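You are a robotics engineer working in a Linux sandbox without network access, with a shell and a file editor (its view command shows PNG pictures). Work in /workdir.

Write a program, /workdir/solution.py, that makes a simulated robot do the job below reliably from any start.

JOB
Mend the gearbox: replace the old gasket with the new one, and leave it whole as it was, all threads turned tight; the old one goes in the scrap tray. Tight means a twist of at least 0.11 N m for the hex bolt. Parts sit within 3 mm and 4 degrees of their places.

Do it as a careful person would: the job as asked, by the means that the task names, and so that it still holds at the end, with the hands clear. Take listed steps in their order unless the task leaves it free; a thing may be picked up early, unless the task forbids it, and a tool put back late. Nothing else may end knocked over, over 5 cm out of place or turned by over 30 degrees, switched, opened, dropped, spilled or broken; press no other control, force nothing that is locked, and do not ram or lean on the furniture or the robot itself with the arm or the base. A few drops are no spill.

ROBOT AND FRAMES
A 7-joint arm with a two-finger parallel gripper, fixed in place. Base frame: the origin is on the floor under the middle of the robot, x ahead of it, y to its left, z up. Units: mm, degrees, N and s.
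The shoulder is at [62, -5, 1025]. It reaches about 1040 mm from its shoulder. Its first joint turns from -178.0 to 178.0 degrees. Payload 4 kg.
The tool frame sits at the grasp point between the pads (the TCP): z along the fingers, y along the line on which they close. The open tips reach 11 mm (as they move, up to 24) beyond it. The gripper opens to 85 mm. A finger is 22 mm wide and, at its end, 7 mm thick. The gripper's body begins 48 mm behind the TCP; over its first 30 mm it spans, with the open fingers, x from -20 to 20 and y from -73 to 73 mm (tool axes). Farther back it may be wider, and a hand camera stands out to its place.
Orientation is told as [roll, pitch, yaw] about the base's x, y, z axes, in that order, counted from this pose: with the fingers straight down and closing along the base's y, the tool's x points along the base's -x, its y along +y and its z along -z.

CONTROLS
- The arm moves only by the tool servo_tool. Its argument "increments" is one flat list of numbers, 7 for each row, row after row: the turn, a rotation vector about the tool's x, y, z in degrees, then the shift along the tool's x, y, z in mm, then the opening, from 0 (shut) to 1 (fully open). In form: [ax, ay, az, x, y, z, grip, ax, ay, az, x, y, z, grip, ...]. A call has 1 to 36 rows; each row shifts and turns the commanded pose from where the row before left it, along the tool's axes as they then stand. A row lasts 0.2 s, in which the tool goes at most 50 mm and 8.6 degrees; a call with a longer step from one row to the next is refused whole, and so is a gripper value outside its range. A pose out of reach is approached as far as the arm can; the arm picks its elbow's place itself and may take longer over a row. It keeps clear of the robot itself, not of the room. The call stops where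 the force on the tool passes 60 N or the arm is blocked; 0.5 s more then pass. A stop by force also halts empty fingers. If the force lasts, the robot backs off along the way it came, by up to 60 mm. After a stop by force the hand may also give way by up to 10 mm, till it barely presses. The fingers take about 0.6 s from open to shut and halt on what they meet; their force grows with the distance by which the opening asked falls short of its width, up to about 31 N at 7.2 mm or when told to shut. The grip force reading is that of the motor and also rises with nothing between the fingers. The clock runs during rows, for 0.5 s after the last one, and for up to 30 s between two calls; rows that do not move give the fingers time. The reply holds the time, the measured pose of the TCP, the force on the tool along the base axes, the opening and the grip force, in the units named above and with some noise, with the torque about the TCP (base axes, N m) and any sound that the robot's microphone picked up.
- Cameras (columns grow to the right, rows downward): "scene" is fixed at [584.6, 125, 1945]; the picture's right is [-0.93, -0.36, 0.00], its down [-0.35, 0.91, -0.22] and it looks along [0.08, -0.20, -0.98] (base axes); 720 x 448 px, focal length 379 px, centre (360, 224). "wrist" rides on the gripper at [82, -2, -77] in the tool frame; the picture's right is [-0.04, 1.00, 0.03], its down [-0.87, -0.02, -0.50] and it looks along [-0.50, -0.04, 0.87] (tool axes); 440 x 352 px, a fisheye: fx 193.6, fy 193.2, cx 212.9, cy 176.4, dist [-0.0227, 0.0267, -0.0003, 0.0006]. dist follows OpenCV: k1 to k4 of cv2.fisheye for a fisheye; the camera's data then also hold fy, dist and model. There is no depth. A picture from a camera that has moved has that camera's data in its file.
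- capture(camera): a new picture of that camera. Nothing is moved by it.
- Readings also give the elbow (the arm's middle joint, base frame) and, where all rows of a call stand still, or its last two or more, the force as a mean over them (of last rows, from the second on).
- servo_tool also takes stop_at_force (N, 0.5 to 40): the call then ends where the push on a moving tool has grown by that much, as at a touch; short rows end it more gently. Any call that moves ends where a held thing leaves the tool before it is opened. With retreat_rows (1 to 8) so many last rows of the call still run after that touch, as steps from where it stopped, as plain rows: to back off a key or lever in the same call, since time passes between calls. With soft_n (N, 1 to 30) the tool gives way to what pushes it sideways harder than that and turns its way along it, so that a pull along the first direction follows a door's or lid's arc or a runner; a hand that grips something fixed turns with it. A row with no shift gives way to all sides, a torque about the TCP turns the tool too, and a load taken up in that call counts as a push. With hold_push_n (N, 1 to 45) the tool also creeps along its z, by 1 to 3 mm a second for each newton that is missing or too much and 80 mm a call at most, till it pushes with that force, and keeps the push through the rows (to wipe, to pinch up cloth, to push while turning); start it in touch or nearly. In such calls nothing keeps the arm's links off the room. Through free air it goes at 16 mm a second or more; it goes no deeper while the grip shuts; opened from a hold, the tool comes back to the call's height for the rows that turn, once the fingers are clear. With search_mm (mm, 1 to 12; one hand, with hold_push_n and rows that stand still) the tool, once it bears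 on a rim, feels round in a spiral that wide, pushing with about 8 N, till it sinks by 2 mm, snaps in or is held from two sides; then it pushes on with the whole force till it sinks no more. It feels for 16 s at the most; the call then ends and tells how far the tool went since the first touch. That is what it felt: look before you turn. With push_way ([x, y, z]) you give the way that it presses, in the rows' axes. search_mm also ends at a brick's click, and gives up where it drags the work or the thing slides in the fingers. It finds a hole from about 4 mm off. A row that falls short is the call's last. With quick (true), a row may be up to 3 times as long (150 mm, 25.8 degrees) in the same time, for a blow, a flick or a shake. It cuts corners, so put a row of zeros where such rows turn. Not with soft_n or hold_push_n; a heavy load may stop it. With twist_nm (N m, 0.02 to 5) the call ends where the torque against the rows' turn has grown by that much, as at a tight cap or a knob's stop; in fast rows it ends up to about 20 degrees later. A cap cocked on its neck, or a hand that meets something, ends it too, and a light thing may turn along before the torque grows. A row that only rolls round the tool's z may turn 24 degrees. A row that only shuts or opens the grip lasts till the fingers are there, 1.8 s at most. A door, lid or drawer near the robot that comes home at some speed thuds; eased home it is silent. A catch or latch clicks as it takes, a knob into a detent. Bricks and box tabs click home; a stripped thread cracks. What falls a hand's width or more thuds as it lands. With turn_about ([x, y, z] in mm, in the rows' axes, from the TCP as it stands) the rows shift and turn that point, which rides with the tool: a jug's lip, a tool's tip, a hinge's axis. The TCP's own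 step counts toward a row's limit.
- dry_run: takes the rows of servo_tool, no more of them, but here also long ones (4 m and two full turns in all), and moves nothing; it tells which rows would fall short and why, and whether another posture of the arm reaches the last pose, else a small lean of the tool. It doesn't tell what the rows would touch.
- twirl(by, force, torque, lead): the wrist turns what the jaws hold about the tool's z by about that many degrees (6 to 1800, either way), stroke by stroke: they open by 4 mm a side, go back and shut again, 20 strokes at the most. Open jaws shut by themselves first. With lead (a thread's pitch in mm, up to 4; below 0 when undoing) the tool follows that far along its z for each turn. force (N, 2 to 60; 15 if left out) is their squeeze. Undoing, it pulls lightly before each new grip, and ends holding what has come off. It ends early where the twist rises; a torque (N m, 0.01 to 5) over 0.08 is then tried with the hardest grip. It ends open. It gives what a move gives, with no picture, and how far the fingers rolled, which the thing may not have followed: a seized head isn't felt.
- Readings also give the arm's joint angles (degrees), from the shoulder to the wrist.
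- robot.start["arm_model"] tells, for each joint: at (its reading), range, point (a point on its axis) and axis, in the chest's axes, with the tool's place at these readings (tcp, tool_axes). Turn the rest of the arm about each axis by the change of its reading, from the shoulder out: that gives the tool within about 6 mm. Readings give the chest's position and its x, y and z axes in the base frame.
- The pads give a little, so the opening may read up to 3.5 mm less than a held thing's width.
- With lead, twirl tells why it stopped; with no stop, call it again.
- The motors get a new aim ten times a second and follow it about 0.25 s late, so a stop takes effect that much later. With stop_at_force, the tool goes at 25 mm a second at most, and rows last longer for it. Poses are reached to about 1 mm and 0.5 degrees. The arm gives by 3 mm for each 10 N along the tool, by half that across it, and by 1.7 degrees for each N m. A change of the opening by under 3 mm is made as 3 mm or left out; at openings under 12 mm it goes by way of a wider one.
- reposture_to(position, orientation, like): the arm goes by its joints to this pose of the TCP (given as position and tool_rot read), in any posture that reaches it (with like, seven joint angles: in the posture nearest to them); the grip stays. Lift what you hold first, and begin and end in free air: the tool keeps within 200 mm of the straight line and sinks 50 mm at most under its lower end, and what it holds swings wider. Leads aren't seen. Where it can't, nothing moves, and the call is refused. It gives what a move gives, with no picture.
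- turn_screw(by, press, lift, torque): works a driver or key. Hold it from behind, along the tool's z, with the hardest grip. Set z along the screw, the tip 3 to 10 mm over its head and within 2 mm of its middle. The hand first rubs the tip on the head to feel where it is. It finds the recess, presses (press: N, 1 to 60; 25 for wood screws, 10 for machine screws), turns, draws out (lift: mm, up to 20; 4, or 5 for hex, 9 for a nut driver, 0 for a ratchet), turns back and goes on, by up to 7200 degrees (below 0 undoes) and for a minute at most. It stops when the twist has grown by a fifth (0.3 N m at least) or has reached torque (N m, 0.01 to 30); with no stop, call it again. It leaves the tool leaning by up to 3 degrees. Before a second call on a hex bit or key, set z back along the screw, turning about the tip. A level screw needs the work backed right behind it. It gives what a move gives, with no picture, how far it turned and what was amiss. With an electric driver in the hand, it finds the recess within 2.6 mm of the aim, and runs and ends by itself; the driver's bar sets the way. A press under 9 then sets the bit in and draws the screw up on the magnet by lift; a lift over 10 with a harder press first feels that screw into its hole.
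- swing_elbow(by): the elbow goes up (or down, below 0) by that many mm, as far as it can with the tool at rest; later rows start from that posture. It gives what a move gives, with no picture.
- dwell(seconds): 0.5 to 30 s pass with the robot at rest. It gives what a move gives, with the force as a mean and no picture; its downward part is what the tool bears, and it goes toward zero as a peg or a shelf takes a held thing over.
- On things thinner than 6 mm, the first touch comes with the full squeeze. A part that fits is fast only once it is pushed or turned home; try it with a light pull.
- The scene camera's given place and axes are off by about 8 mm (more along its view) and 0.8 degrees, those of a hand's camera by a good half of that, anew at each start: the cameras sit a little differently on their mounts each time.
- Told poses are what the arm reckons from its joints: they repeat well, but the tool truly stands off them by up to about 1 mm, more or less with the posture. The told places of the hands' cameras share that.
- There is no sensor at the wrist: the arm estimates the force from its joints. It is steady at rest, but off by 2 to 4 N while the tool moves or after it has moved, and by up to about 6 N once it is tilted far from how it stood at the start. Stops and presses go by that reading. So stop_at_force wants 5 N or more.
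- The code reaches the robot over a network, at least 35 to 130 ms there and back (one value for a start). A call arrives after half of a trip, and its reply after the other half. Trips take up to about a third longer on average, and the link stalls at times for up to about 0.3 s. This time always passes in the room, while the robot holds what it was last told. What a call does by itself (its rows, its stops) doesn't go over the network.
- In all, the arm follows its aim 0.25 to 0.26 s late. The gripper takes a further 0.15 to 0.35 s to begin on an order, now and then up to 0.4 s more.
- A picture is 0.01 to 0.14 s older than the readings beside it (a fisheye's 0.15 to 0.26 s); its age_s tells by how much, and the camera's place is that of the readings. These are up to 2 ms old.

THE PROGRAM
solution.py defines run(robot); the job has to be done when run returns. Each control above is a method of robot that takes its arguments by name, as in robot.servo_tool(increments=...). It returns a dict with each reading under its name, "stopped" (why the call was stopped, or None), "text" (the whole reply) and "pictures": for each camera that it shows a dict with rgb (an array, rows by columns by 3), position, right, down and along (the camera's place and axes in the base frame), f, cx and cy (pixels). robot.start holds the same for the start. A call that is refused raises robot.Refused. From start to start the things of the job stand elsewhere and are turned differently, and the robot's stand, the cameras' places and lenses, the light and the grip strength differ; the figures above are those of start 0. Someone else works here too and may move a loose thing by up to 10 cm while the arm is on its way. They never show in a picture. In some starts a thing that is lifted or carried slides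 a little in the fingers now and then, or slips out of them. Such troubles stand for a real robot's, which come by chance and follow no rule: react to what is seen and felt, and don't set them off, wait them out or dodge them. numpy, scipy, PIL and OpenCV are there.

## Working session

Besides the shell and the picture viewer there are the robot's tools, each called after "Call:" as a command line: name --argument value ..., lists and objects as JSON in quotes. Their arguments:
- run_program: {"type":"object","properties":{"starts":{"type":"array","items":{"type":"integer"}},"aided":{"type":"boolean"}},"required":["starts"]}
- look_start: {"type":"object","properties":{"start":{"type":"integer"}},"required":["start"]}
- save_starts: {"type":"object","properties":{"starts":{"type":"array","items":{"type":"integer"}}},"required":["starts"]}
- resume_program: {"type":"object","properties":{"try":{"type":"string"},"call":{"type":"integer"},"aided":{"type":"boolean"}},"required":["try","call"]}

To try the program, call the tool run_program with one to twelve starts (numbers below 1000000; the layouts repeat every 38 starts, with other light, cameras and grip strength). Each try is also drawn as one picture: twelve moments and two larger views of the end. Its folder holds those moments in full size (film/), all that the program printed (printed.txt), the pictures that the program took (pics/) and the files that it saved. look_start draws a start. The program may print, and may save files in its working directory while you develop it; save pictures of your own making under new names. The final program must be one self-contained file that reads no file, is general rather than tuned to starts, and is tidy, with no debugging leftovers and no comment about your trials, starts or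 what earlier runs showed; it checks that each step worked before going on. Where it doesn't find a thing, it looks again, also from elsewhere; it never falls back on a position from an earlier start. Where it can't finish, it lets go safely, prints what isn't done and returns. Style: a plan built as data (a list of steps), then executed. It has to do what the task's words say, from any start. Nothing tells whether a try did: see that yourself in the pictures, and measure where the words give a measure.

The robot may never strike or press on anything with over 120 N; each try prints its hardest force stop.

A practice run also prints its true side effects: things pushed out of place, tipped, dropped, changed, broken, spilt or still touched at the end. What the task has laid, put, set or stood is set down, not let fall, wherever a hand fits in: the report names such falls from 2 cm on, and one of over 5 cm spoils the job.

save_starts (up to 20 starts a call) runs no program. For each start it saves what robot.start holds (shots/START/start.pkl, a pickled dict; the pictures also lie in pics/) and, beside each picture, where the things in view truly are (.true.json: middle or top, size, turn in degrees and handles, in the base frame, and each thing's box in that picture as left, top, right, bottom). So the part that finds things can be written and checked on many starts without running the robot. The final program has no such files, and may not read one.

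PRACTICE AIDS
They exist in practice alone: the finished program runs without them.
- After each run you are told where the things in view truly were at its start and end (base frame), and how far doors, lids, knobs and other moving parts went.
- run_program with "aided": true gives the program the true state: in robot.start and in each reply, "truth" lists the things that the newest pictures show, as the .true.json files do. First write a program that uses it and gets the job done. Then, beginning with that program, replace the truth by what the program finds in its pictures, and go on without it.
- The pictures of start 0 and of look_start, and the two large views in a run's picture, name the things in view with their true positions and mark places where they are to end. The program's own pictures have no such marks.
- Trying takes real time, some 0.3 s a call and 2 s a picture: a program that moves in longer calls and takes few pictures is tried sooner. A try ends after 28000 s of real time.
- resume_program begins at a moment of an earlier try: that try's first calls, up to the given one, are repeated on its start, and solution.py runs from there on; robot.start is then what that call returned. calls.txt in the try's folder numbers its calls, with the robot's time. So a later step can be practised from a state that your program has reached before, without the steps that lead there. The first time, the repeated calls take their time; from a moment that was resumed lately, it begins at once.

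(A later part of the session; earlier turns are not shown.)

View /workdir/tmp/a.png

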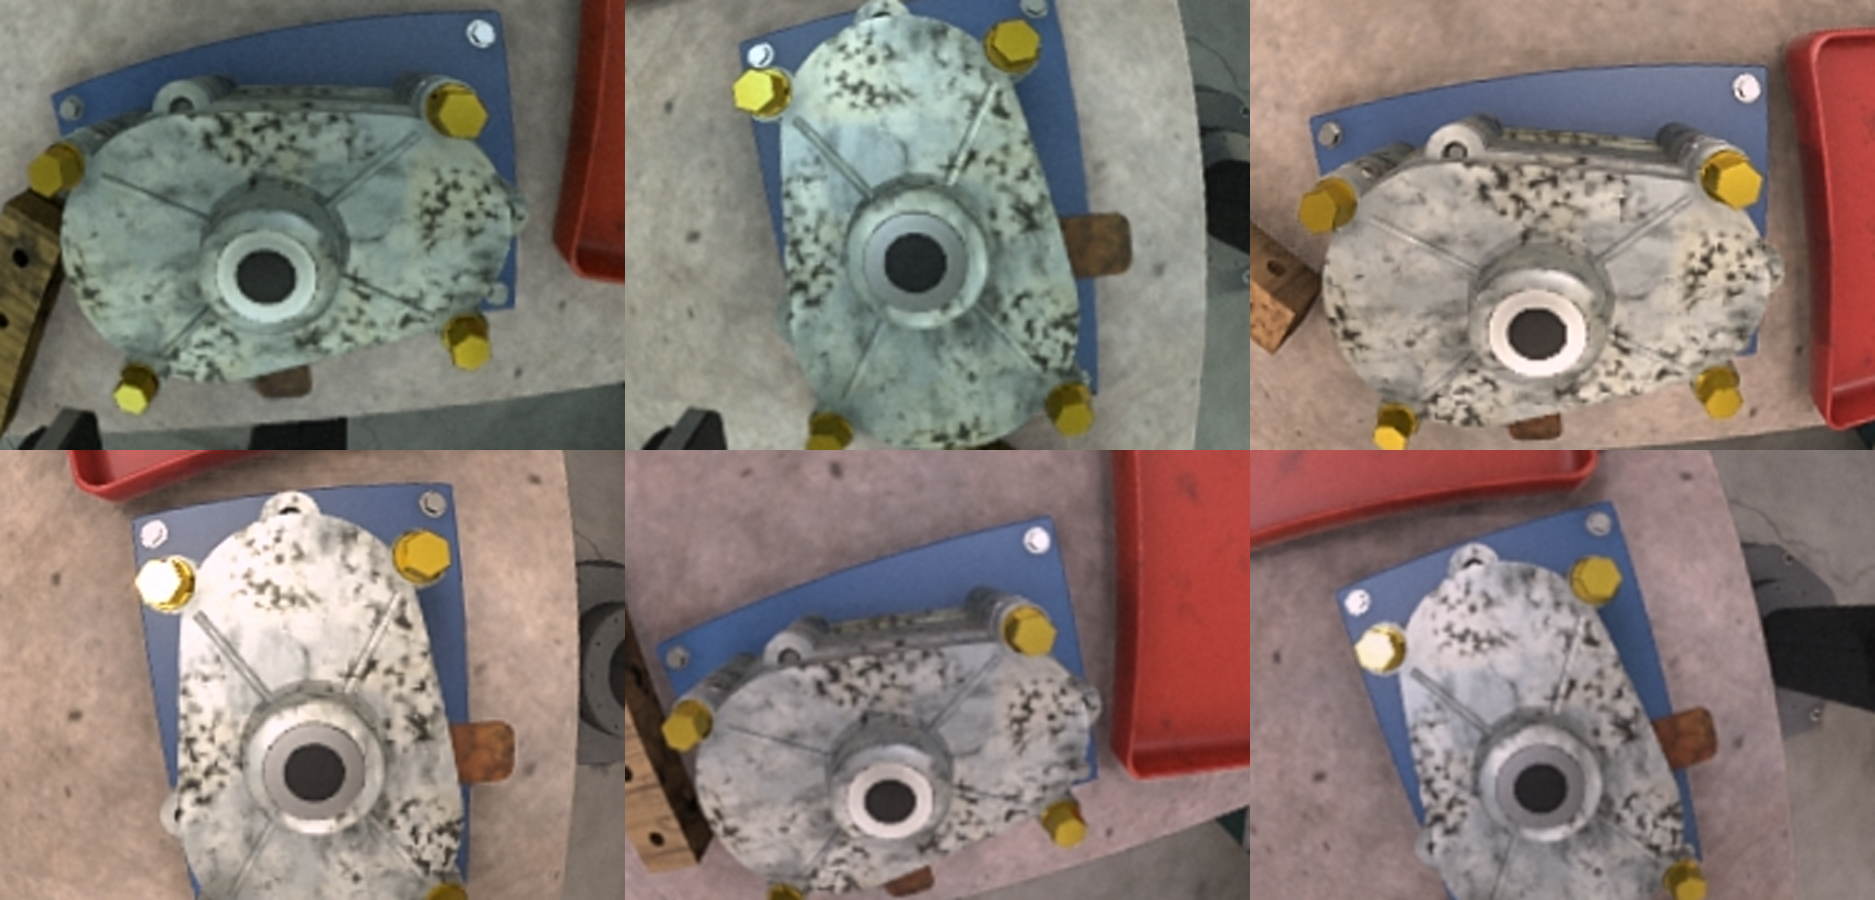

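```bash
cd /workdir && ls -la . src dev tmp runs && cat src/00_head.py src/10_arm.py
```

```text
.:
total 52
drwxr-xr-x  9 agent agent  4096 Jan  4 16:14 .
drwxr-xr-x 22 root  root   4096 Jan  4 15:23 ..
drwxr-xr-x  2 agent agent  4096 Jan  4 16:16 dev
drwxr-xr-x  2 agent agent  4096 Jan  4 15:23 pics
drwxr-xr-x 16 agent agent  4096 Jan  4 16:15 runs
drwxr-xr-x 46 agent agent  4096 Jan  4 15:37 shots
-rw-r--r--  1 agent agent 12552 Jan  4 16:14 solution.py
drwxr-xr-x  2 agent agent  4096 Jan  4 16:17 src
drwxr-xr-x  3 agent agent  4096 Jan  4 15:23 start0
drwxr-xr-x  2 agent agent  4096 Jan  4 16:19 tmp

dev:
total 60
drwxr-xr-x 2 agent agent 4096 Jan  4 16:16 .
drwxr-xr-x 9 agent agent 4096 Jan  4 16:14 ..
-rw-r--r-- 1 agent agent 3354 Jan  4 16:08 base.py
-rw-r--r-- 1 agent agent 1977 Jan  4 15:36 cam.py
-rw-r--r-- 1 agent agent  970 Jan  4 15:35 ex1.py
-rw-r--r-- 1 agent agent  821 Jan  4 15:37 ex2.py
-rw-r--r-- 1 agent agent 1296 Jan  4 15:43 ex3.py
-rw-r--r-- 1 agent agent  930 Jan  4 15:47 ex4.py
-rw-r--r-- 1 agent agent 1136 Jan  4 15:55 ex5.py
-rw-r--r-- 1 agent agent  890 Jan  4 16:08 ex6.py
-rw-r--r-- 1 agent agent 1638 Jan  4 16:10 ex7.py
-rw-r--r-- 1 agent agent 2986 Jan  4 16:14 ex8.py
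-rw-r--r-- 1 agent agent  691 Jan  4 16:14 logger.py
-rw-r--r-- 1 agent agent 1234 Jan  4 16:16 logs.py
-rw-r--r-- 1 agent agent  880 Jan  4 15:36 sheet.py

runs:
total 64
drwxr-xr-x 16 agent agent 4096 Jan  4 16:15 .
drwxr-xr-x  9 agent agent 4096 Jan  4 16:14 ..
drwxr-xr-x  3 agent agent 4096 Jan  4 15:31 002_start1
drwxr-xr-x  4 agent agent 4096 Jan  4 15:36 004_start0
drwxr-xr-x  4 agent agent 4096 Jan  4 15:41 006_start0
drwxr-xr-x  4 agent agent 4096 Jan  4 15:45 007_start0
drwxr-xr-x  4 agent agent 4096 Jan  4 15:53 008_start0
drwxr-xr-x  4 agent agent 4096 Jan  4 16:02 009_start0
drwxr-xr-x  4 agent agent 4096 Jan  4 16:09 010_start0
drwxr-xr-x  4 agent agent 4096 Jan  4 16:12 011_start0
drwxr-xr-x  4 agent agent 4096 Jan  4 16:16 012_start1
drwxr-xr-x  4 agent agent 4096 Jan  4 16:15 012_start2
drwxr-xr-x  4 agent agent 4096 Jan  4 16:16 012_start3
drwxr-xr-x  4 agent agent 4096 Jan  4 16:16 012_start4
drwxr-xr-x  4 agent agent 4096 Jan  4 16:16 012_start5
drwxr-xr-x  4 agent agent 4096 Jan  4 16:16 012_start6

src:
total 32
drwxr-xr-x 2 agent agent 4096 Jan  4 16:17 .
drwxr-xr-x 9 agent agent 4096 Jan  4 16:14 ..
-rw-r--r-- 1 agent agent 2776 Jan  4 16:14 00_head.py
-rw-r--r-- 1 agent agent 6099 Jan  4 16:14 10_arm.py
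-rw-r--r-- 1 agent agent 8751 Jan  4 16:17 20_view.py

tmp:
total 23820
drwxr-xr-x 2 agent agent    4096 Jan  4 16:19 .
drwxr-xr-x 9 agent agent    4096 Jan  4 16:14 ..
-rw-r--r-- 1 agent agent 2165039 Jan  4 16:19 a.png
-rw-r--r-- 1 agent agent 1989737 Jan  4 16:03 b.png
-rw-r--r-- 1 agent agent     739 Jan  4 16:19 cal.pkl
-rw-r--r-- 1 agent agent    2458 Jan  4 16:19 fitb.py
-rw-r--r-- 1 agent agent    3775 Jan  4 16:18 fitg.py
-rw-r--r-- 1 agent agent     511 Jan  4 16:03 m.py
-rw-r--r-- 1 agent agent 4956509 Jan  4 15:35 sheet0.png
-rw-r--r-- 1 agent agent 5026932 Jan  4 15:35 sheet1.png
-rw-r--r-- 1 agent agent 5144127 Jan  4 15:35 sheet2.png
-rw-r--r-- 1 agent agent 5037950 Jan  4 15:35 sheet3.png
-rw-r--r-- 1 agent agent     548 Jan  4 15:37 survey.py
-rw-r--r-- 1 agent agent   29369 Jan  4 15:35 survey.txt
"""Replace the gasket of a gearbox: bolts out, cover off, gaskets swapped, cover on, bolts tight.

Units are mm, degrees, N and s. The hand camera does the seeing; its mount is calibrated on the new gasket.
"""
from dataclasses import dataclass

import cv2
import numpy as np
from scipy import ndimage
from scipy.optimize import least_squares
from scipy.spatial.transform import Rotation

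UP = np.array([0.0, 0.0, 1.0])


class Unfinished(Exception):
    """A step could not be done."""


# ---------------------------------------------------------------- geometry

def turn(vector):
    """Rotation matrix of a rotation vector."""
    return Rotation.from_rotvec(np.array(vector, float), degrees=True).as_matrix()


def turn_vector(matrix):
    return Rotation.from_matrix(matrix).as_rotvec(degrees=True)


def unit(vector):
    vector = np.asarray(vector, float)
    return vector / (np.linalg.norm(vector, axis=-1, keepdims=True) + 1e-12)


def heading(angle):
    """Level unit vector(s) at the given angle(s) from x."""
    angle = np.radians(angle)
    return np.stack([np.cos(angle), np.sin(angle), 0 * angle], -1)


def bearing(vector):
    return np.degrees(np.arctan2(vector[1], vector[0]))


def wrap(angle, period=360.0):
    return (angle + period / 2) % period - period / 2


def apart(a, b):
    """Level distance between points."""
    return np.linalg.norm(np.asarray(a)[..., :2] - np.asarray(b)[..., :2], axis=-1)


def at_height(point, z):
    return np.array([point[0], point[1], z], float)


def swing(a, b):
    """The shortest rotation vector that takes direction a to direction b."""
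    axis = np.cross(a, b)
    return unit(axis) * np.degrees(np.arctan2(np.linalg.norm(axis), np.dot(a, b)))


@dataclass(frozen=True)
class Pose:
    p: np.ndarray
    R: np.ndarray

    @staticmethod
    def level(point, yaw=0.0):
        return Pose(np.array(point, float), turn(UP * yaw))

    def __matmul__(self, other):
        return Pose(self.of(other.p), self.R @ other.R)

    def of(self, points):
        return np.asarray(points, float) @ self.R.T + self.p

    def inverse(self):
        return Pose(-self.R.T @ self.p, self.R.T)

    def shifted(self, shift):
        return Pose(self.p + shift, self.R)

    def turned(self, vector, pivot=None):
        pivot = self.p if pivot is None else pivot
        rotation = turn(vector)
        return Pose(pivot + rotation @ (self.p - pivot), rotation @ self.R)

    def nudged(self, step):
        """Shifted by step[:3] and turned by step[3:6], both in its own axes."""
        return self @ Pose(np.asarray(step[:3], float), turn(step[3:6]))

    @property
    def yaw(self):
        return bearing(self.R[:, 0])

    @property
    def tilt(self):
        return np.linalg.norm(swing(UP, self.R[:, 2]))


# ---------------------------------------------------------------- the arm

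FINGERS_DOWN = np.diag([-1.0, 1.0, -1.0])
FULL_OPENING = 85.0
MAX_ROWS = 36


def tip_reach(opening):
    """How far the finger tips stand beyond the TCP: they swing on links as the jaws shut."""
    return 24.0 - 13.0 * (max(opening - 10.0, 0.0) / 75.0) ** 2


def hand_down(point, yaw):
    return Pose(np.array(point, float), turn(UP * yaw) @ FINGERS_DOWN)


class Arm:
    """Absolute moves on top of servo_tool, which only takes steps from the pose last commanded."""

    def __init__(self, robot):
        self.robot = robot
        self.reading = robot.start
        self.aim = self.pose
        self.settled_readings = 1
        self.opening = FULL_OPENING
        model = robot.start["arm_model"]
        joints = np.array(model["point"])
        self.shoulder = np.array(robot.start["chest position"]) + at_height(joints[0], joints[1][2])
        self.span = np.linalg.norm(joints[3] - joints[1]) + np.linalg.norm(joints[5] - joints[3])
        self.hand_length = np.linalg.norm(model["tcp"] - joints[5])

    @property
    def pose(self):
        rotation = Rotation.from_euler("xyz", self.reading["tool_rot"], degrees=True).as_matrix()
        return Pose(np.array(self.reading["position"], float), rotation @ FINGERS_DOWN)

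    @property
    def width(self):
        return self.reading["width"]

    def easy_yaw(self, point):
        """The hand's yaw over a point that leaves the last joint in the middle of its range."""
        return 180.0 + bearing(np.asarray(point) - self.shoulder)

    def slack(self, pose):
        """How much reach the arm has to spare at a pose."""
        return self.span - np.linalg.norm(pose.of([0, 0, -self.hand_length]) - self.shoulder)

    def leaned(self, pose, pivot, spare=15.0, rise=0.0, axis=None, most=40.0):
        """The pose, leaned outward about the pivot just enough to be in reach, also when raised by rise."""
        outward = np.cross(unit(at_height(pivot - self.shoulder, 0)), UP)
        axis = outward if axis is None else axis * np.copysign(1.0, axis @ outward)
        for angle in np.arange(0.0, most + 0.1, 0.5):
            leaning = pose.turned(axis * angle, pivot)
            if self.slack(leaning.shifted(UP * rise)) >= spare:
                break
        return leaning

    def lean_and_yaw(self, pose):
        lean = swing(-UP, pose.R[:, 2])
        yaw = bearing((turn(-lean) @ pose.R @ FINGERS_DOWN)[:, 0])
        easy = self.easy_yaw(pose.p)
        return lean, easy + wrap(yaw - easy)

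    def path(self, start, goal, step, turn_step):
        """Poses on the straight way to the goal, turning the way round that the wrist can."""
        (lean0, yaw0), (lean1, yaw1) = self.lean_and_yaw(start), self.lean_and_yaw(goal)
        angle = np.linalg.norm(lean1 - lean0) + abs(yaw1 - yaw0)
        count = int(max(np.linalg.norm(goal.p - start.p) / step, angle / turn_step)) + 1
        return [hand_down(start.p + t * (goal.p - start.p), yaw0 + t * (yaw1 - yaw0)).turned(lean0 + t * (lean1 - lean0))
                for t in np.arange(1, count + 1) / count]

    def send(self, rows, **options):
        """Run rows of [turn, shift, opening]; returns why they were stopped, or None."""
        for first in range(0, len(rows), MAX_ROWS):
            chunk = rows[first:first + MAX_ROWS]
            way = [self.aim]
            for row in chunk:
                way.append(way[-1].nudged([*row[3:6], *row[:3]]))
            flat = [float(value) for row in chunk for value in (*row[:6], row[6] / FULL_OPENING)]
            self.reading = self.robot.servo_tool(increments=flat, **options)
            self.aim, self.opening = way[-1], chunk[-1][6]
            if self.reading["stopped"] or np.linalg.norm(self.pose.p - self.aim.p) > 12:
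                self.resume_from(way)
                return self.reading["stopped"] or "the pose was not reached"
        return None

    def resume_from(self, way):
        """After a stop, the commanded pose lies on the way, as far along as the tool got."""
        here = self.pose
        fine = [Pose(a.p + t * (b.p - a.p), a.R @ turn(t * turn_vector(a.R.T @ b.R)))
                for a, b in zip(way, way[1:]) for t in np.linspace(0, 1, 13)]
        misses = [np.hypot(np.linalg.norm(q.p - here.p), np.linalg.norm(turn_vector(q.R.T @ here.R))) for q in fine]
        self.aim, self.settled_readings = (fine[int(np.argmin(misses))], 3) if min(misses) < 3 else (here, 1)

    def go(self, *goals, opening=None, step=30.0, turn_step=8.0, rest=0, **options):
        """Move through the goals, step mm a row, then stand still for some rows."""
        opening = self.opening if opening is None else opening
        rows, aim = [], self.aim
        for goal in goals:
            for pose in self.path(aim, goal, step, turn_step):
                change = aim.inverse() @ pose
                shift, spin = np.round(change.p, 1), np.round(turn_vector(change.R), 1)
                rows.append([*spin, *shift, opening])
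                aim = aim.nudged([*shift, *spin])
        return self.send(rows + [[0] * 6 + [opening]] * rest, **options)

    def hover(self, *goals, **options):
        """Move through free air and come to rest; the reading there corrects the reckoned aim."""
        stopped = self.go(*goals, rest=3, **options)
        if not stopped:
            self.settled_readings += 1
            miss = self.aim.inverse() @ self.pose
            miss = np.r_[miss.p, turn_vector(miss.R)]
            gain = 1.0 if np.linalg.norm(miss) > 3 else max(1 / self.settled_readings, 0.1)
            self.aim = self.aim.nudged(gain * miss)
        return stopped

    def jaws(self, opening, rest=0):
        self.send([[0] * 6 + [opening]] * (1 + rest))
        return self.width

    def reposture(self, pose, joints):
        angles = Rotation.from_matrix(pose.R @ FINGERS_DOWN).as_euler("xyz", degrees=True)
        self.reading = self.robot.reposture_to(position=pose.p.tolist(), orientation=angles.tolist(), like=list(joints))
        self.aim, self.settled_readings = self.pose, 1
```

```bash
cd /workdir && cat src/20_view.py dev/logger.py dev/logs.py dev/ex8.py
```

```text
# ---------------------------------------------------------------- pictures

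class View:
    """One picture with its camera; colours are given relative to the bench's."""

    def __init__(self, picture, hand=None, mount=np.zeros(6), white=np.ones(3)):
        left, _, right = np.linalg.svd(np.array([picture[k] for k in ("right", "down", "along")], float).T)
        self.told = Pose(np.array(picture["position"], float), left @ right)
        self.camera = self.told.nudged(mount)
        self.hand = hand
        self.focal = np.array([picture["f"], picture.get("fy", picture["f"])])
        self.centre = np.array([picture["cx"], picture["cy"]])
        self.fisheye = picture["dist"] if picture.get("model") == "fisheye" else None
        self.raw = np.asarray(picture["rgb"], np.float32)
        self.rgb = self.raw / np.float32(white / np.mean(white))
        self.valid = np.ones(self.raw.shape[:2], np.float32)

    def stretch(self, angle):
        return np.polyval([*self.fisheye[::-1], 1.0], angle ** 2)

    def pixels(self, points, camera=None):
        q = (camera or self.camera).inverse().of(points)
        if self.fisheye is None:
            return q[..., :2] / np.maximum(q[..., 2:], 1.0) * self.focal + self.centre
        radius = np.hypot(q[..., 0], q[..., 1]) + 1e-9
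        angle = np.arctan2(radius, q[..., 2])
        return q[..., :2] * (angle * self.stretch(angle) / radius)[..., None] * self.focal + self.centre

    def rays(self, pixels):
        flat = (np.asarray(pixels, float) - self.centre) / self.focal
        radius = np.linalg.norm(flat, axis=-1, keepdims=True) + 1e-12
        angle = np.arctan(radius)
        if self.fisheye is not None:
            angles = np.linspace(0, 1.7, 1000)
            angle = np.interp(radius, angles * self.stretch(angles), angles)
        return np.concatenate([flat / radius * np.sin(angle), np.cos(angle)], -1) @ self.camera.R.T

    def on_level(self, pixels, z):
        rays = self.rays(pixels)
        return self.camera.p + rays * (z - self.camera.p[2]) / np.minimum(rays[..., 2:], -1e-3)

    def sample(self, image, points):
        """The image's values where the points show; 0 outside of it."""
        pixels = np.float32(self.pixels(points))
        sheet = pixels.reshape(-1, pixels.shape[-2] if pixels.ndim > 1 else 1, 2)
        values = cv2.remap(np.float32(image), sheet[..., 0], sheet[..., 1], cv2.INTER_LINEAR)
        return values.reshape(pixels.shape[:-1] + image.shape[2:])

    def hide(self, corners):
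        """Mark what a convex body with these corners covers as not seen."""
        outline = cv2.convexHull(np.int32(np.round(np.clip(self.pixels(corners), -2000, 2000))).reshape(-1, 2))
        cv2.fillConvexPoly(self.valid, outline, 0.0)

    def hide_gripper(self, opening):
        rows, columns = np.indices(self.valid.shape)
        self.valid[np.hypot(columns - self.centre[0], rows - self.centre[1]) > 1.1 * self.focal[0]] = 0
        half, tip = opening / 2, tip_reach(opening)
        for side in (-1, 1):
            for depth, inner, outer, back, front in ((12, half - 0.7, half + 9, tip - 38, tip + 1),
                                                     (14, half, half + 19, tip - 60, tip - 22),
                                                     (20, half, half + 36, -45, tip - 38),
                                                     (22, 0, 70, -65, -44)):
                self.hide(self.hand.of([[x, side * y, z] for x in (-depth, 0, depth)
                                        for y in np.linspace(inner, outer, 3) for z in (back, front)]))

    def ratio(self, a, b):
        """Log ratio of two colour channels."""
        return np.log((self.rgb[..., a] + 6) / (self.rgb[..., b] + 6))


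def ramp(values, low, high):
    return np.float32(np.clip((values - low) / (high - low), 0, 1))


def green(view):
    return ramp(view.ratio(1, 0), 0.0, 0.5) * ramp(view.ratio(1, 2), 0.0, 0.2) * ramp(view.rgb[..., 1], 20, 45)


def blue(view):
    return ramp(view.ratio(2, 0), 0.1, 0.6) * ramp(view.ratio(2, 1), 0.0, 0.15) * ramp(view.rgb[..., 2], 20, 45)


def red(view):
    return ramp(view.ratio(0, 1), 0.3, 0.6) * ramp(view.ratio(0, 1) - view.ratio(1, 2), 0.0, 0.25)


def dark(view):
    return -np.log(view.rgb.mean(-1) + 10)


class Sheet:
    """A level square grid of points, onto which pictures are spread."""

    def __init__(self, middle, half, cell):
        steps = np.arange(-int(half / cell), int(half / cell) + 1) * cell
        self.points = np.asarray(middle, float) + np.stack([*np.meshgrid(steps, steps), np.zeros((len(steps),) * 2)], -1)
        self.cell = cell

    def spread(self, views, feature):
        """The feature's mean over the views that see each point, and the number of those views."""
        seen = np.array([view.sample(view.valid, self.points) for view in views])
        values = np.array([view.sample(feature(view), self.points) for view in views])
        return np.float32((values * seen).sum(0) / np.maximum(seen.sum(0), 0.5)), seen.sum(0)

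    def patches(self, mask, bridge=0.0):
        """The points of each connected patch of the mask, largest first; gaps up to bridge mm are closed."""
        size = 2 * int(bridge / self.cell / 2) + 1
        closed = cv2.morphologyEx(np.uint8(mask), cv2.MORPH_CLOSE, np.ones((size, size), np.uint8))
        labels, _ = ndimage.label(closed)
        found = [self.points[box][labels[box] == n + 1] for n, box in enumerate(ndimage.find_objects(labels))]
        return sorted(found, key=len, reverse=True)


def rectangle(points):
    """Pose (x along the long side) and size of the smallest rectangle round level points."""
    middle, size, angle = cv2.minAreaRect(np.float32(points[:, :2]))
    return Pose.level([*middle, points[0, 2]], angle + 90 * (size[0] < size[1])), np.sort(size)[::-1]


def find_edges(view, image, points, normals, search, least):
    """Where the image falls off most, within search mm along each outward normal.

    Returns which points were in sight, which of them have an edge, its pixel and its direction there.
    """
    offsets = np.linspace(-1, 1, 31) * (search + 1.0)
    spacing = offsets[1] - offsets[0]
    lines = points[:, None] + normals[:, None] * offsets[:, None]
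    in_sight = view.sample(view.valid, lines).min(1) > 0.9
    fall = -ndimage.gaussian_filter1d(view.sample(image, lines), 0.5 / spacing, axis=1, order=1, mode="nearest") / spacing
    peak = (fall * np.exp(-0.5 * (offsets / search) ** 2))[:, 2:-2].argmax(1) + 2
    near = np.abs(offsets - offsets[peak, None]) < 1.3
    height = np.where(near, fall, 0).max(1)
    weight = np.where(near, np.maximum(fall - 0.5 * height[:, None], 0), 0) + 1e-9
    edges = points + normals * ((weight @ offsets) / weight.sum(1))[:, None]
    return in_sight, in_sight & (height > least), view.pixels(edges)


def fit_outline(views, feature, outline, pose, free=(0, 1, 5), searches=(4, 2, 1.5), least=0.1, firm=1e-3):
    """Fit a body's edges (points and level outward normals) to the pictures, moving it along its free axes.

    Returns the pose and the share of the visible edge that was found in its place.
    """
    images, free = [feature(view) for view in views], list(free)
    share = 0.0
    for search in searches:
        matches, visible = match_outline(views, images, outline, pose, search, least)
        if sum(len(match[1]) for match in matches) < 12:
            return pose, 0.0

        def moved(values, start=pose):
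            step = np.zeros(6)
            step[free] = values
            return start.nudged(step)

        fit = least_squares(lambda values: np.r_[edge_misses(matches, moved(values)), firm * values],
                            np.zeros(len(free)), loss="cauchy", f_scale=search / 3)
        pose = moved(fit.x)
        share = np.sum(np.abs(edge_misses(matches, pose)) < 1.0) / visible
    return pose, share


def match_outline(views, images, outline, pose, search, least):
    points, normals = outline
    matches, visible = [], 0
    for view, image in zip(views, images):
        in_sight, found, pixels = find_edges(view, image, pose.of(points), normals @ pose.R.T, search, least)
        along = unit(view.pixels(pose.of(points + 0.1 * np.cross(UP, normals))) - view.pixels(pose.of(points)))
        matches.append((view, points[found], pixels[found], along[found][:, ::-1] * [1, -1]))
        visible += in_sight.sum()
    return matches, visible


def edge_misses(matches, pose, grow=1.0, mount=None):
    """Distances in pixels from the body's edges to those found."""
    return np.concatenate([
        ((view.pixels(pose.of(points * grow), None if mount is None else view.told.nudged(mount)) - pixels) * across).sum(1)
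        for view, points, pixels, across in matches])




# ---- development wrapper
import pickle as _pk, time as _tm
class _Log:
    def __init__(s,robot):
        s._r=robot; s.start=robot.start; s.Refused=robot.Refused; s.f=open('log.pkl','wb'); _pk.dump(('start',{},robot.start),s.f); s.truth={}; s._t(robot.start); s.n=0
    def _t(s,r):
        d={}
        for t in r.get('truth',[]): d.setdefault(t['name'],[]).append(t)
        s.truth.update(d)
    def __getattr__(s,name):
        fn=getattr(s._r,name)
        def call(**kw):
            r=fn(**kw); s.n+=1; _pk.dump((name,kw,r),s.f); s.f.flush(); s._t(r); return r
        return call
    def mark(s,tag): _pk.dump(('mark',{},tag),s.f)
_run=run
def run(robot):
    _run(_Log(robot))
import pickle,sys,cv2,numpy as np,glob
def read(run):
    out=[]
    with open(f'{run}/log.pkl' if '/' in run else f'/workdir/runs/{run}/log.pkl','rb') as f:
        while True:
            try: out.append(pickle.load(f))
            except Exception: break
    return out
def shots(run):
    """list of (tag, picture, reading, truth, call no)"""
    out=[];tag='';last=None;n=0
    for name,kw,r in read(run):
        if name=='mark': tag=r; continue
        if name!='start': n+=1
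        if 'position' in r: last=r
        if name=='capture': out.append((tag,list(r['pictures'].values())[0],last,r.get('truth'),n))
    return out
def grid(ims,cols,out,sc=1,labels=None):
    ims=[cv2.resize(np.ascontiguousarray(i if i.ndim==3 else np.dstack([i]*3)),None,fx=sc,fy=sc,interpolation=cv2.INTER_CUBIC if sc>=1 else cv2.INTER_AREA) for i in ims]
    if labels:
        for i,l in zip(ims,labels): cv2.putText(i,str(l),(3,14),0,0.5,(255,255,0),1)
    h=max(i.shape[0] for i in ims);w=max(i.shape[1] for i in ims)
    ims=[cv2.copyMakeBorder(i,0,h-i.shape[0],0,w-i.shape[1],0) for i in ims]
    while len(ims)%cols: ims.append(ims[0]*0)
    cv2.imwrite(out,np.vstack([np.hstack(ims[i:i+cols]) for i in range(0,len(ims),cols)])[...,::-1])
def view_pose(arm,target,yaw,pitch,dist):
    h=hand_down(target,arm.easy_yaw(target)+yaw); h=h.turned(h.R[:,1]*pitch)
    d=unit([-0.31,-0.035,0.95]); pt=np.array([82,-2,-77])+d*dist
    return arm.leaned(Pose(target-h.R@pt,h.R),target)
def run(robot):
    arm=Arm(robot)
    def cap(tag,cam='wrist'): robot.mark(tag); return robot.capture(camera=cam)
    def T(n): return robot.truth[n][0]
    def gpose():
        t=T('new gasket'); s=t['size'][0]/158
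        return Pose.level(t['centre'],t['yaw']).nudged([-5.5*s,8.3*s,0,0,0,0]),s
    def rel(tag):
        g,s=gpose(); r=arm.pose.inverse()@g
        print(tag,'t',arm.reading['t'],'rel',np.round(r.p),round(r.yaw),'tilt',T('new gasket')['tilt'],'w',arm.width,'tcpz',arm.pose.p[2],'gz',g.p[2],(arm.reading['stopped'] or '')[:60],[ (k,v) for k,v in arm.reading.items() if 'sound' in k or 'heard' in k])
    arm.reposture(hand_down([450,0,1100],180),[0,15,0,80,0,85,0])
    for y in (-120,120):
        arm.hover(hand_down([560,y,1090],180).turned([0,-25,0])); cap('over')
    g,s=gpose()
    for yaw,pitch,dist in ((-100,0,170),(0,30,170),(0,0,210),(100,0,170)):
        arm.hover(view_pose(arm,g.p,yaw,pitch,dist+25)); cap('gask')
    c=np.array(T('side cover')['centre'])
    arm.go(arm.aim.shifted(UP*50-heading(bearing(arm.aim.p))*25))
    for yaw,pitch,dist in ((90,5,160),(0,25,170),(0,-5,160),(-90,5,160)):
        arm.hover(view_pose(arm,c,yaw,pitch,dist)); cap('gear')
    table=T('gasket rest')['foot_top_z'][0]
    def grip_at(u,v,ang,depth):
        g,s=gpose(); q=g.of([u*s,v*s,0]); e=arm.easy_yaw(q)
        h=hand_down(q+UP*(24-depth),e+wrap(g.yaw+ang-e,180))
        return arm.leaned(h,q,rise=30)
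    cands=[grip_at(12,38.5,-10.5,5),grip_at(18,-37.5,10.5,5)]
    h=min(cands,key=lambda h:apart(h.p,arm.shoulder)); k=0 if h is cands[0] else 1
    arm.hover(arm.leaned(h.shifted(UP*110),h.p),h.shifted(UP*40),opening=26); cap('pre'); rel('pre')
    h=[grip_at(12,38.5,-10.5,5),grip_at(18,-37.5,10.5,5)][k]
    arm.go(h.shifted(UP*12)); arm.go(h,step=2,stop_at_force=6); arm.jaws(0); rel('grip lean %.0f'%(180-h.tilt))
    arm.hover(h.shifted(UP*30),step=10); cap('held'); rel('lift')
    g,s=gpose(); inh=arm.pose.inverse()@g
    spot=np.array([min(g.p[0],c[0])-10,g.p[1]+175,table+1])
    hi=Pose.level(spot+UP*40,-90+bearing(spot))@inh.inverse()
    for i in range(2):
        arm.hover(hi); rel('carry')
        arm.hover(h.shifted(UP*30)); rel('back')
    arm.hover(hi); cap('held'); rel('carry')
    arm.go(hi.shifted(-UP*25)); arm.go(hi.shifted(-UP*45),step=2,stop_at_force=6); arm.jaws(26); arm.hover(hi); cap('bench'); rel('laid')
    h=grip_at(-10,-62,90,6)
    arm.hover(h.shifted(UP*40),opening=32); cap('bench'); h=grip_at(-10,-62,90,6)
    arm.go(h.shifted(UP*12)); arm.go(h,step=1,stop_at_force=6); rel('touch table %.0f'%table); arm.jaws(0); rel('pinch lean %.0f'%(180-h.tilt))
    arm.hover(h.shifted(UP*36),step=10); cap('held'); rel('lift')
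    arm.hover(h.shifted(UP*36+[-40,-40,0])); rel('carry')
```

```bash
cd /workdir && cat tmp/fitg.py tmp/fitb.py dev/cam.py; nproc; free -g
```

```text
import sys; sys.path.insert(0,'dev')
from logs import *
for f in ('00_head','10_arm','20_view'): exec(open(f'src/{f}.py').read())
np.set_printoptions(precision=2,suppress=True,linewidth=170)
names='ub Rb us Rs band eye hole pin_hole Au Av Bu Bv Cu Cv Du Dv P1u P1v P2u P2v tu tw tv tr'.split()
P=np.array([-25.3,48,41.5,36,8,9,4.3,4.3,-57.5,41.5,-57.5,-41.5,58.5,37,58.5,-37,-20,47.7,75.5,0,-10,11,-73.3,5])
def sdf(q,P):
    ub,Rb,us,Rs,band,eye,hole,ph=P[:8]; H=P[8:20].reshape(6,2); tu,tw,tv,tr=P[20:]
    u,v=q[...,0],q[...,1]
    sl=(Rb-Rs)/(us-ub); c=np.clip(u-np.abs(v)*sl/np.sqrt(1-sl*sl),ub,us)
    egg=np.hypot(u-c,v)-(Rb-sl*(c-ub))
    a,b=np.abs(u-tu)-tw+tr,np.abs(v-(tv-30)/2)-(-30-tv)/2+tr
    tab=np.hypot(np.maximum(a,0),np.maximum(b,0))+np.minimum(np.maximum(a,b),0)-tr
    d=np.linalg.norm(q[...,None,:2]-H,axis=-1)
    body=np.minimum(np.maximum(np.minimum(egg,tab),-egg-band),d.min(-1)-eye)
    return np.maximum(body,(np.array([hole]*4+[ph]*2)-d).max(-1))
def outline(P,s):
    g=Sheet([0,0,0],95,1.5).points.reshape(-1,3); g=g[np.abs(sdf(g,P))<0.5]
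    n=unit(np.stack([sdf(g+e,P)-sdf(g-e,P) for e in np.eye(3)*0.05],-1))
    return (g-n*sdf(g,P)[:,None])*s,n
D={}
green=lambda v:(v.rgb[...,1]-v.rgb[...,0])/60
import os
TAGS=os.environ.get('TAGS','over').split()
for st in range(1,7):
    S=shots(f'012_start{st}'); white=np.median(S[0][1]['rgb'][60:120,150:290].reshape(-1,3),0)
    V=[]; t=None
    for tag,pic,rd,tr,n in S:
        if tag=='gask' or tag in TAGS:
            h=Pose(np.array(rd['position']),Rotation.from_euler('xyz',rd['tool_rot'],degrees=True).as_matrix()@FINGERS_DOWN)
            v=View(pic,h,white=white); v.hide_gripper(rd['width']); V.append(v); v.tag=tag; t=([t for t in tr if t['name']=='new gasket'] or [None])[0] if tag=='gask' else t
    s=t['size'][0]/158
    D[st]=dict(V=V,t=t,s=s,pose=Pose.level(np.array(t['centre'])+[0,0,.8],t['yaw']).nudged([-5.5*s,8.3*s,0,0,0,0]),m=np.zeros(6))
for it in range(6):
    Q=[]
    for st,d in D.items():
        V=d['V']; ims=[green(v) for v in V]
        if it==0:
            M=[]
            for v,im in zip(V,ims):
                if v.tag!='gask': continue
                best=max((fit_outline([v],green,outline(P,d['s']),d['pose'].shifted([dx,dy,0]),free=(0,1,2,5),searches=(5,3,2)) for dx in(-5,0,5) for dy in (-5,0,5)),key=lambda x:x[1])
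                M+=match_outline([v],[im],outline(P,d['s']),best[0],1.5,.1)[0]
        else: M,vis=match_outline(V,ims,outline(P,d['s']),d['pose'],[0,5,3,2,2,2][it],.05)
        f=least_squares(lambda x:np.r_[edge_misses(M,d['pose'].nudged([*x[:3],0,0,x[3]]),1+x[4]/100,x[5:]),x[5:]/[5,5,5,.5,.5,.5]*.5],np.r_[np.zeros(5),d['m']],loss='soft_l1',f_scale=.3)
        x=f.x; d['pose']=d['pose'].nudged([*x[:3],0,0,x[3]]); d['s']*=1+x[4]/100; d['m']=x[5:]
        for v in V: v.camera=v.told.nudged(d['m'])
        if it==5: print(st,'mount',d['m'],'len %.1f'%(d['s']*(P[18]+P[5]-P[0]+P[1])),d['t']['size'],'rms %.2f'%np.sqrt(np.mean(f.fun**2)),'err',d['pose'].of(np.array([(P[18]+P[5]+P[0]-P[1])/2,(P[17]+P[5]+P[22])/2,-.8])*d['s'])-d['t']['centre'],'%.1f'%wrap(d['pose'].yaw-d['t']['yaw']))
        for v,pts,pix,_ in M:
            if v.tag in('gask','pre'): Q.append(d['pose'].inverse().of(v.on_level(pix,d['pose'].p[2]))/d['s'])
    Q=np.concatenate(Q); P0=P.copy()
    P=least_squares(lambda p:np.r_[sdf(Q,p),(p-P0)*.1],P,loss='cauchy',f_scale=.3).x
print(dict(zip(names,np.round(P,2).tolist())))

g=Sheet([0,-8,0],92,.25).points[::-1][90:-90]
im=np.mean([v.sample(v.rgb,d['pose'].of(g*d['s'])) for d in D.values() for v in d['V'] if v.tag=='gask'],0)
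im=np.uint8(np.clip(im*1.3,0,255)); im[np.abs(sdf(g,P))<.1]=(255,0,255)
grid([im],1,'tmp/a.png',1.3)

pickle.dump({k:(d['m'],d['s']) for k,d in D.items()},open('tmp/cal.pkl','wb'))
import sys,json; sys.path.insert(0,'dev')
from logs import *
for f in ('00_head','10_arm','20_view'): exec(open(f'src/{f}.py').read())
np.set_printoptions(precision=2,suppress=True,linewidth=170)
B=[];Z=[]
for st in range(38):
    T=sum([json.load(open(f'shots/{st}/pics/000_{c}.true.json'))['things'] for c in('scene','wrist')],[])
    c=[t for t in T if t['name']=='side cover'][0]; s=c['size'][0]/155.8
    F=Pose.level([*c['centre'][:2],c['foot_top_z'][0]],c['yaw'])
    B+=[F.inverse().of([*t['centre'][:2],t['foot_top_z'][1]])/s for t in T if t['name']=='hex bolt']
    tz=[t for t in T if t['name']=='scrap'][0]['top'][2]-3.9
    Z.append([(c['foot_top_z'][0]-tz)/s,(c['foot_top_z'][1]-c['foot_top_z'][0])/s,[t for t in T if t['name']=='new gasket'][0]['foot_top_z'][1]-tz])
B=np.array(B)
for a in(-1,1):
    for b in (-1,1):
        m=B[(B[:,0]*a>0)&(B[:,1]*b>0)]; print(m.mean(0),m.std(0),m[:,2].min(),m[:,2].max())
print(np.mean(Z,0),np.std(Z,0))
C=pickle.load(open('tmp/cal.pkl','rb'))
def circle(c,r,n=24): d=heading(np.arange(n)*360/n); return np.array(c)+r*d,d
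ims=[]
for st in range(1,7):
    S=shots(f'012_start{st}'); white=np.median(S[0][1]['rgb'][60:120,150:290].reshape(-1,3),0); m,s=C[st]; V=[]
    for tag,pic,rd,tr,n in S:
        if tag=='gear':
            h=Pose(np.array(rd['position']),Rotation.from_euler('xyz',rd['tool_rot'],degrees=True).as_matrix()@FINGERS_DOWN)
            v=View(pic,h,m,white); v.hide_gripper(85); V.append(v); v.tr=tr
    c=[t for t in V[1].tr if t['name']=='side cover'][0]
    F=Pose.level([*c['centre'][:2],c['foot_top_z'][0]],c['yaw']).nudged([-5.56*s,-3.05*s,0,0,0,0])
    d,sh=fit_outline(V,lambda v:-v.rgb.mean(-1)/100,circle([0,0,0],8.3*s),F.nudged([0,0,39.8*s,0,0,0]),free=(0,1,2),searches=(5,3,2))
    F2=d.nudged([0,0,-39.8*s,0,0,0]); e=[]
    for nrm,L,W in (((1,0,0),92,55),((-1,0,0),92,55),((0,1,0),68,80),((0,-1,0),68,80)):
        nrm=np.array(nrm,float); pts=np.cross(UP,nrm)*np.linspace(-W,W,40)[:,None]
        p,sh2=fit_outline(V,lambda v:(v.rgb[...,2]-v.rgb[...,1])/30,(pts,np.tile(nrm,(40,1))),F2.nudged([*(nrm*L*s+UP*-48*s),0,0,0]),free=(0,1,5),searches=(12,5,2),least=.05)
        e.append(f'{F2.inverse().of(p.p)@nrm/s:.1f}/{wrap(p.yaw-F.yaw):.1f}/{sh2:.1f}')
    print(st,'s %.3f %.3f'%(s,c['size'][0]/155.8),'disc',F.inverse().of(d.p)/s,'%.2f'%sh,e)
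    if st in(1,3,5):
        for v in V[2:]:
            ims.append(np.uint8(v.raw[40:220,95:345]))
grid(ims,3,'tmp/a.png',2.5)
import numpy as np, cv2, pickle
class View:
    def __init__(s,pic):
        s.rgb=np.ascontiguousarray(pic['rgb']); s.p=np.array(pic['position'],float)
        R=np.array([pic['right'],pic['down'],pic['along']],float).T
        u,_,vt=np.linalg.svd(R); s.R=u@vt
        s.f=np.array([pic['f'],pic.get('fy',pic['f'])]); s.c=np.array([pic['cx'],pic['cy']]); s.k=pic.get('dist') if pic.get('model')=='fisheye' else None
    def px(s,P):
        q=(np.asarray(P,float)-s.p)@s.R
        if s.k is None: return q[...,:2]/q[...,2:]*s.f+s.c
        r=np.hypot(q[...,0],q[...,1])+1e-9; t=np.arctan2(r,q[...,2]); t2=t*t
        td=t*(1+t2*(s.k[0]+t2*(s.k[1]+t2*(s.k[2]+t2*s.k[3]))))
        return q[...,:2]*(td/r)[...,None]*s.f+s.c
    def ray(s,uv):
        m=(np.asarray(uv,float)-s.c)/s.f
        if s.k is None: d=np.concatenate([m,np.ones(m.shape[:-1]+(1,))],-1)
        else:
            td=np.linalg.norm(m,axis=-1)+1e-12; t=td.copy()
            for _ in range(12):
                t2=t*t; t=td/(1+t2*(s.k[0]+t2*(s.k[1]+t2*(s.k[2]+t2*s.k[3]))))
            d=np.concatenate([m*(np.sin(t)/td)[...,None],np.cos(t)[...,None]],-1)
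        d=d@s.R.T; return d/np.linalg.norm(d,axis=-1,keepdims=True)
    def on(s,uv,z):
        d=s.ray(uv); return s.p+d*((z-s.p[2])/d[...,2])[...,None]
    def ortho(s,c,z,half,res,yaw=0):
        a=np.arange(-half,half+1e-6,res); U,V=np.meshgrid(a,-a)
        cs,sn=np.cos(np.radians(yaw)),np.sin(np.radians(yaw))
        P=np.stack([c[0]+cs*U-sn*V,c[1]+sn*U+cs*V,0*U+z],-1); m=s.px(P).astype(np.float32)
        return cv2.remap(s.rgb,m[...,0],m[...,1],cv2.INTER_CUBIC)
def loadv(f):
    d=pickle.load(open(f,'rb')); r=d['r']; v=View(list(r['pictures'].values())[0]); v.truth=r.get('truth'); v.last=d['last']; return v
def tri(obs):
    A=np.zeros((3,3));b=np.zeros(3)
    for v,uv in obs:
        d=v.ray(np.array(uv,float)); M=np.eye(3)-np.outer(d,d); A+=M;b+=M@v.p
    P=np.linalg.solve(A,b); return P,[np.round(v.px(P)-uv,1) for v,uv in obs]
2
               total        used        free      shared  buff/cache   available
Mem:               3           0           3           0           0           3
Swap:              0           0           0
```

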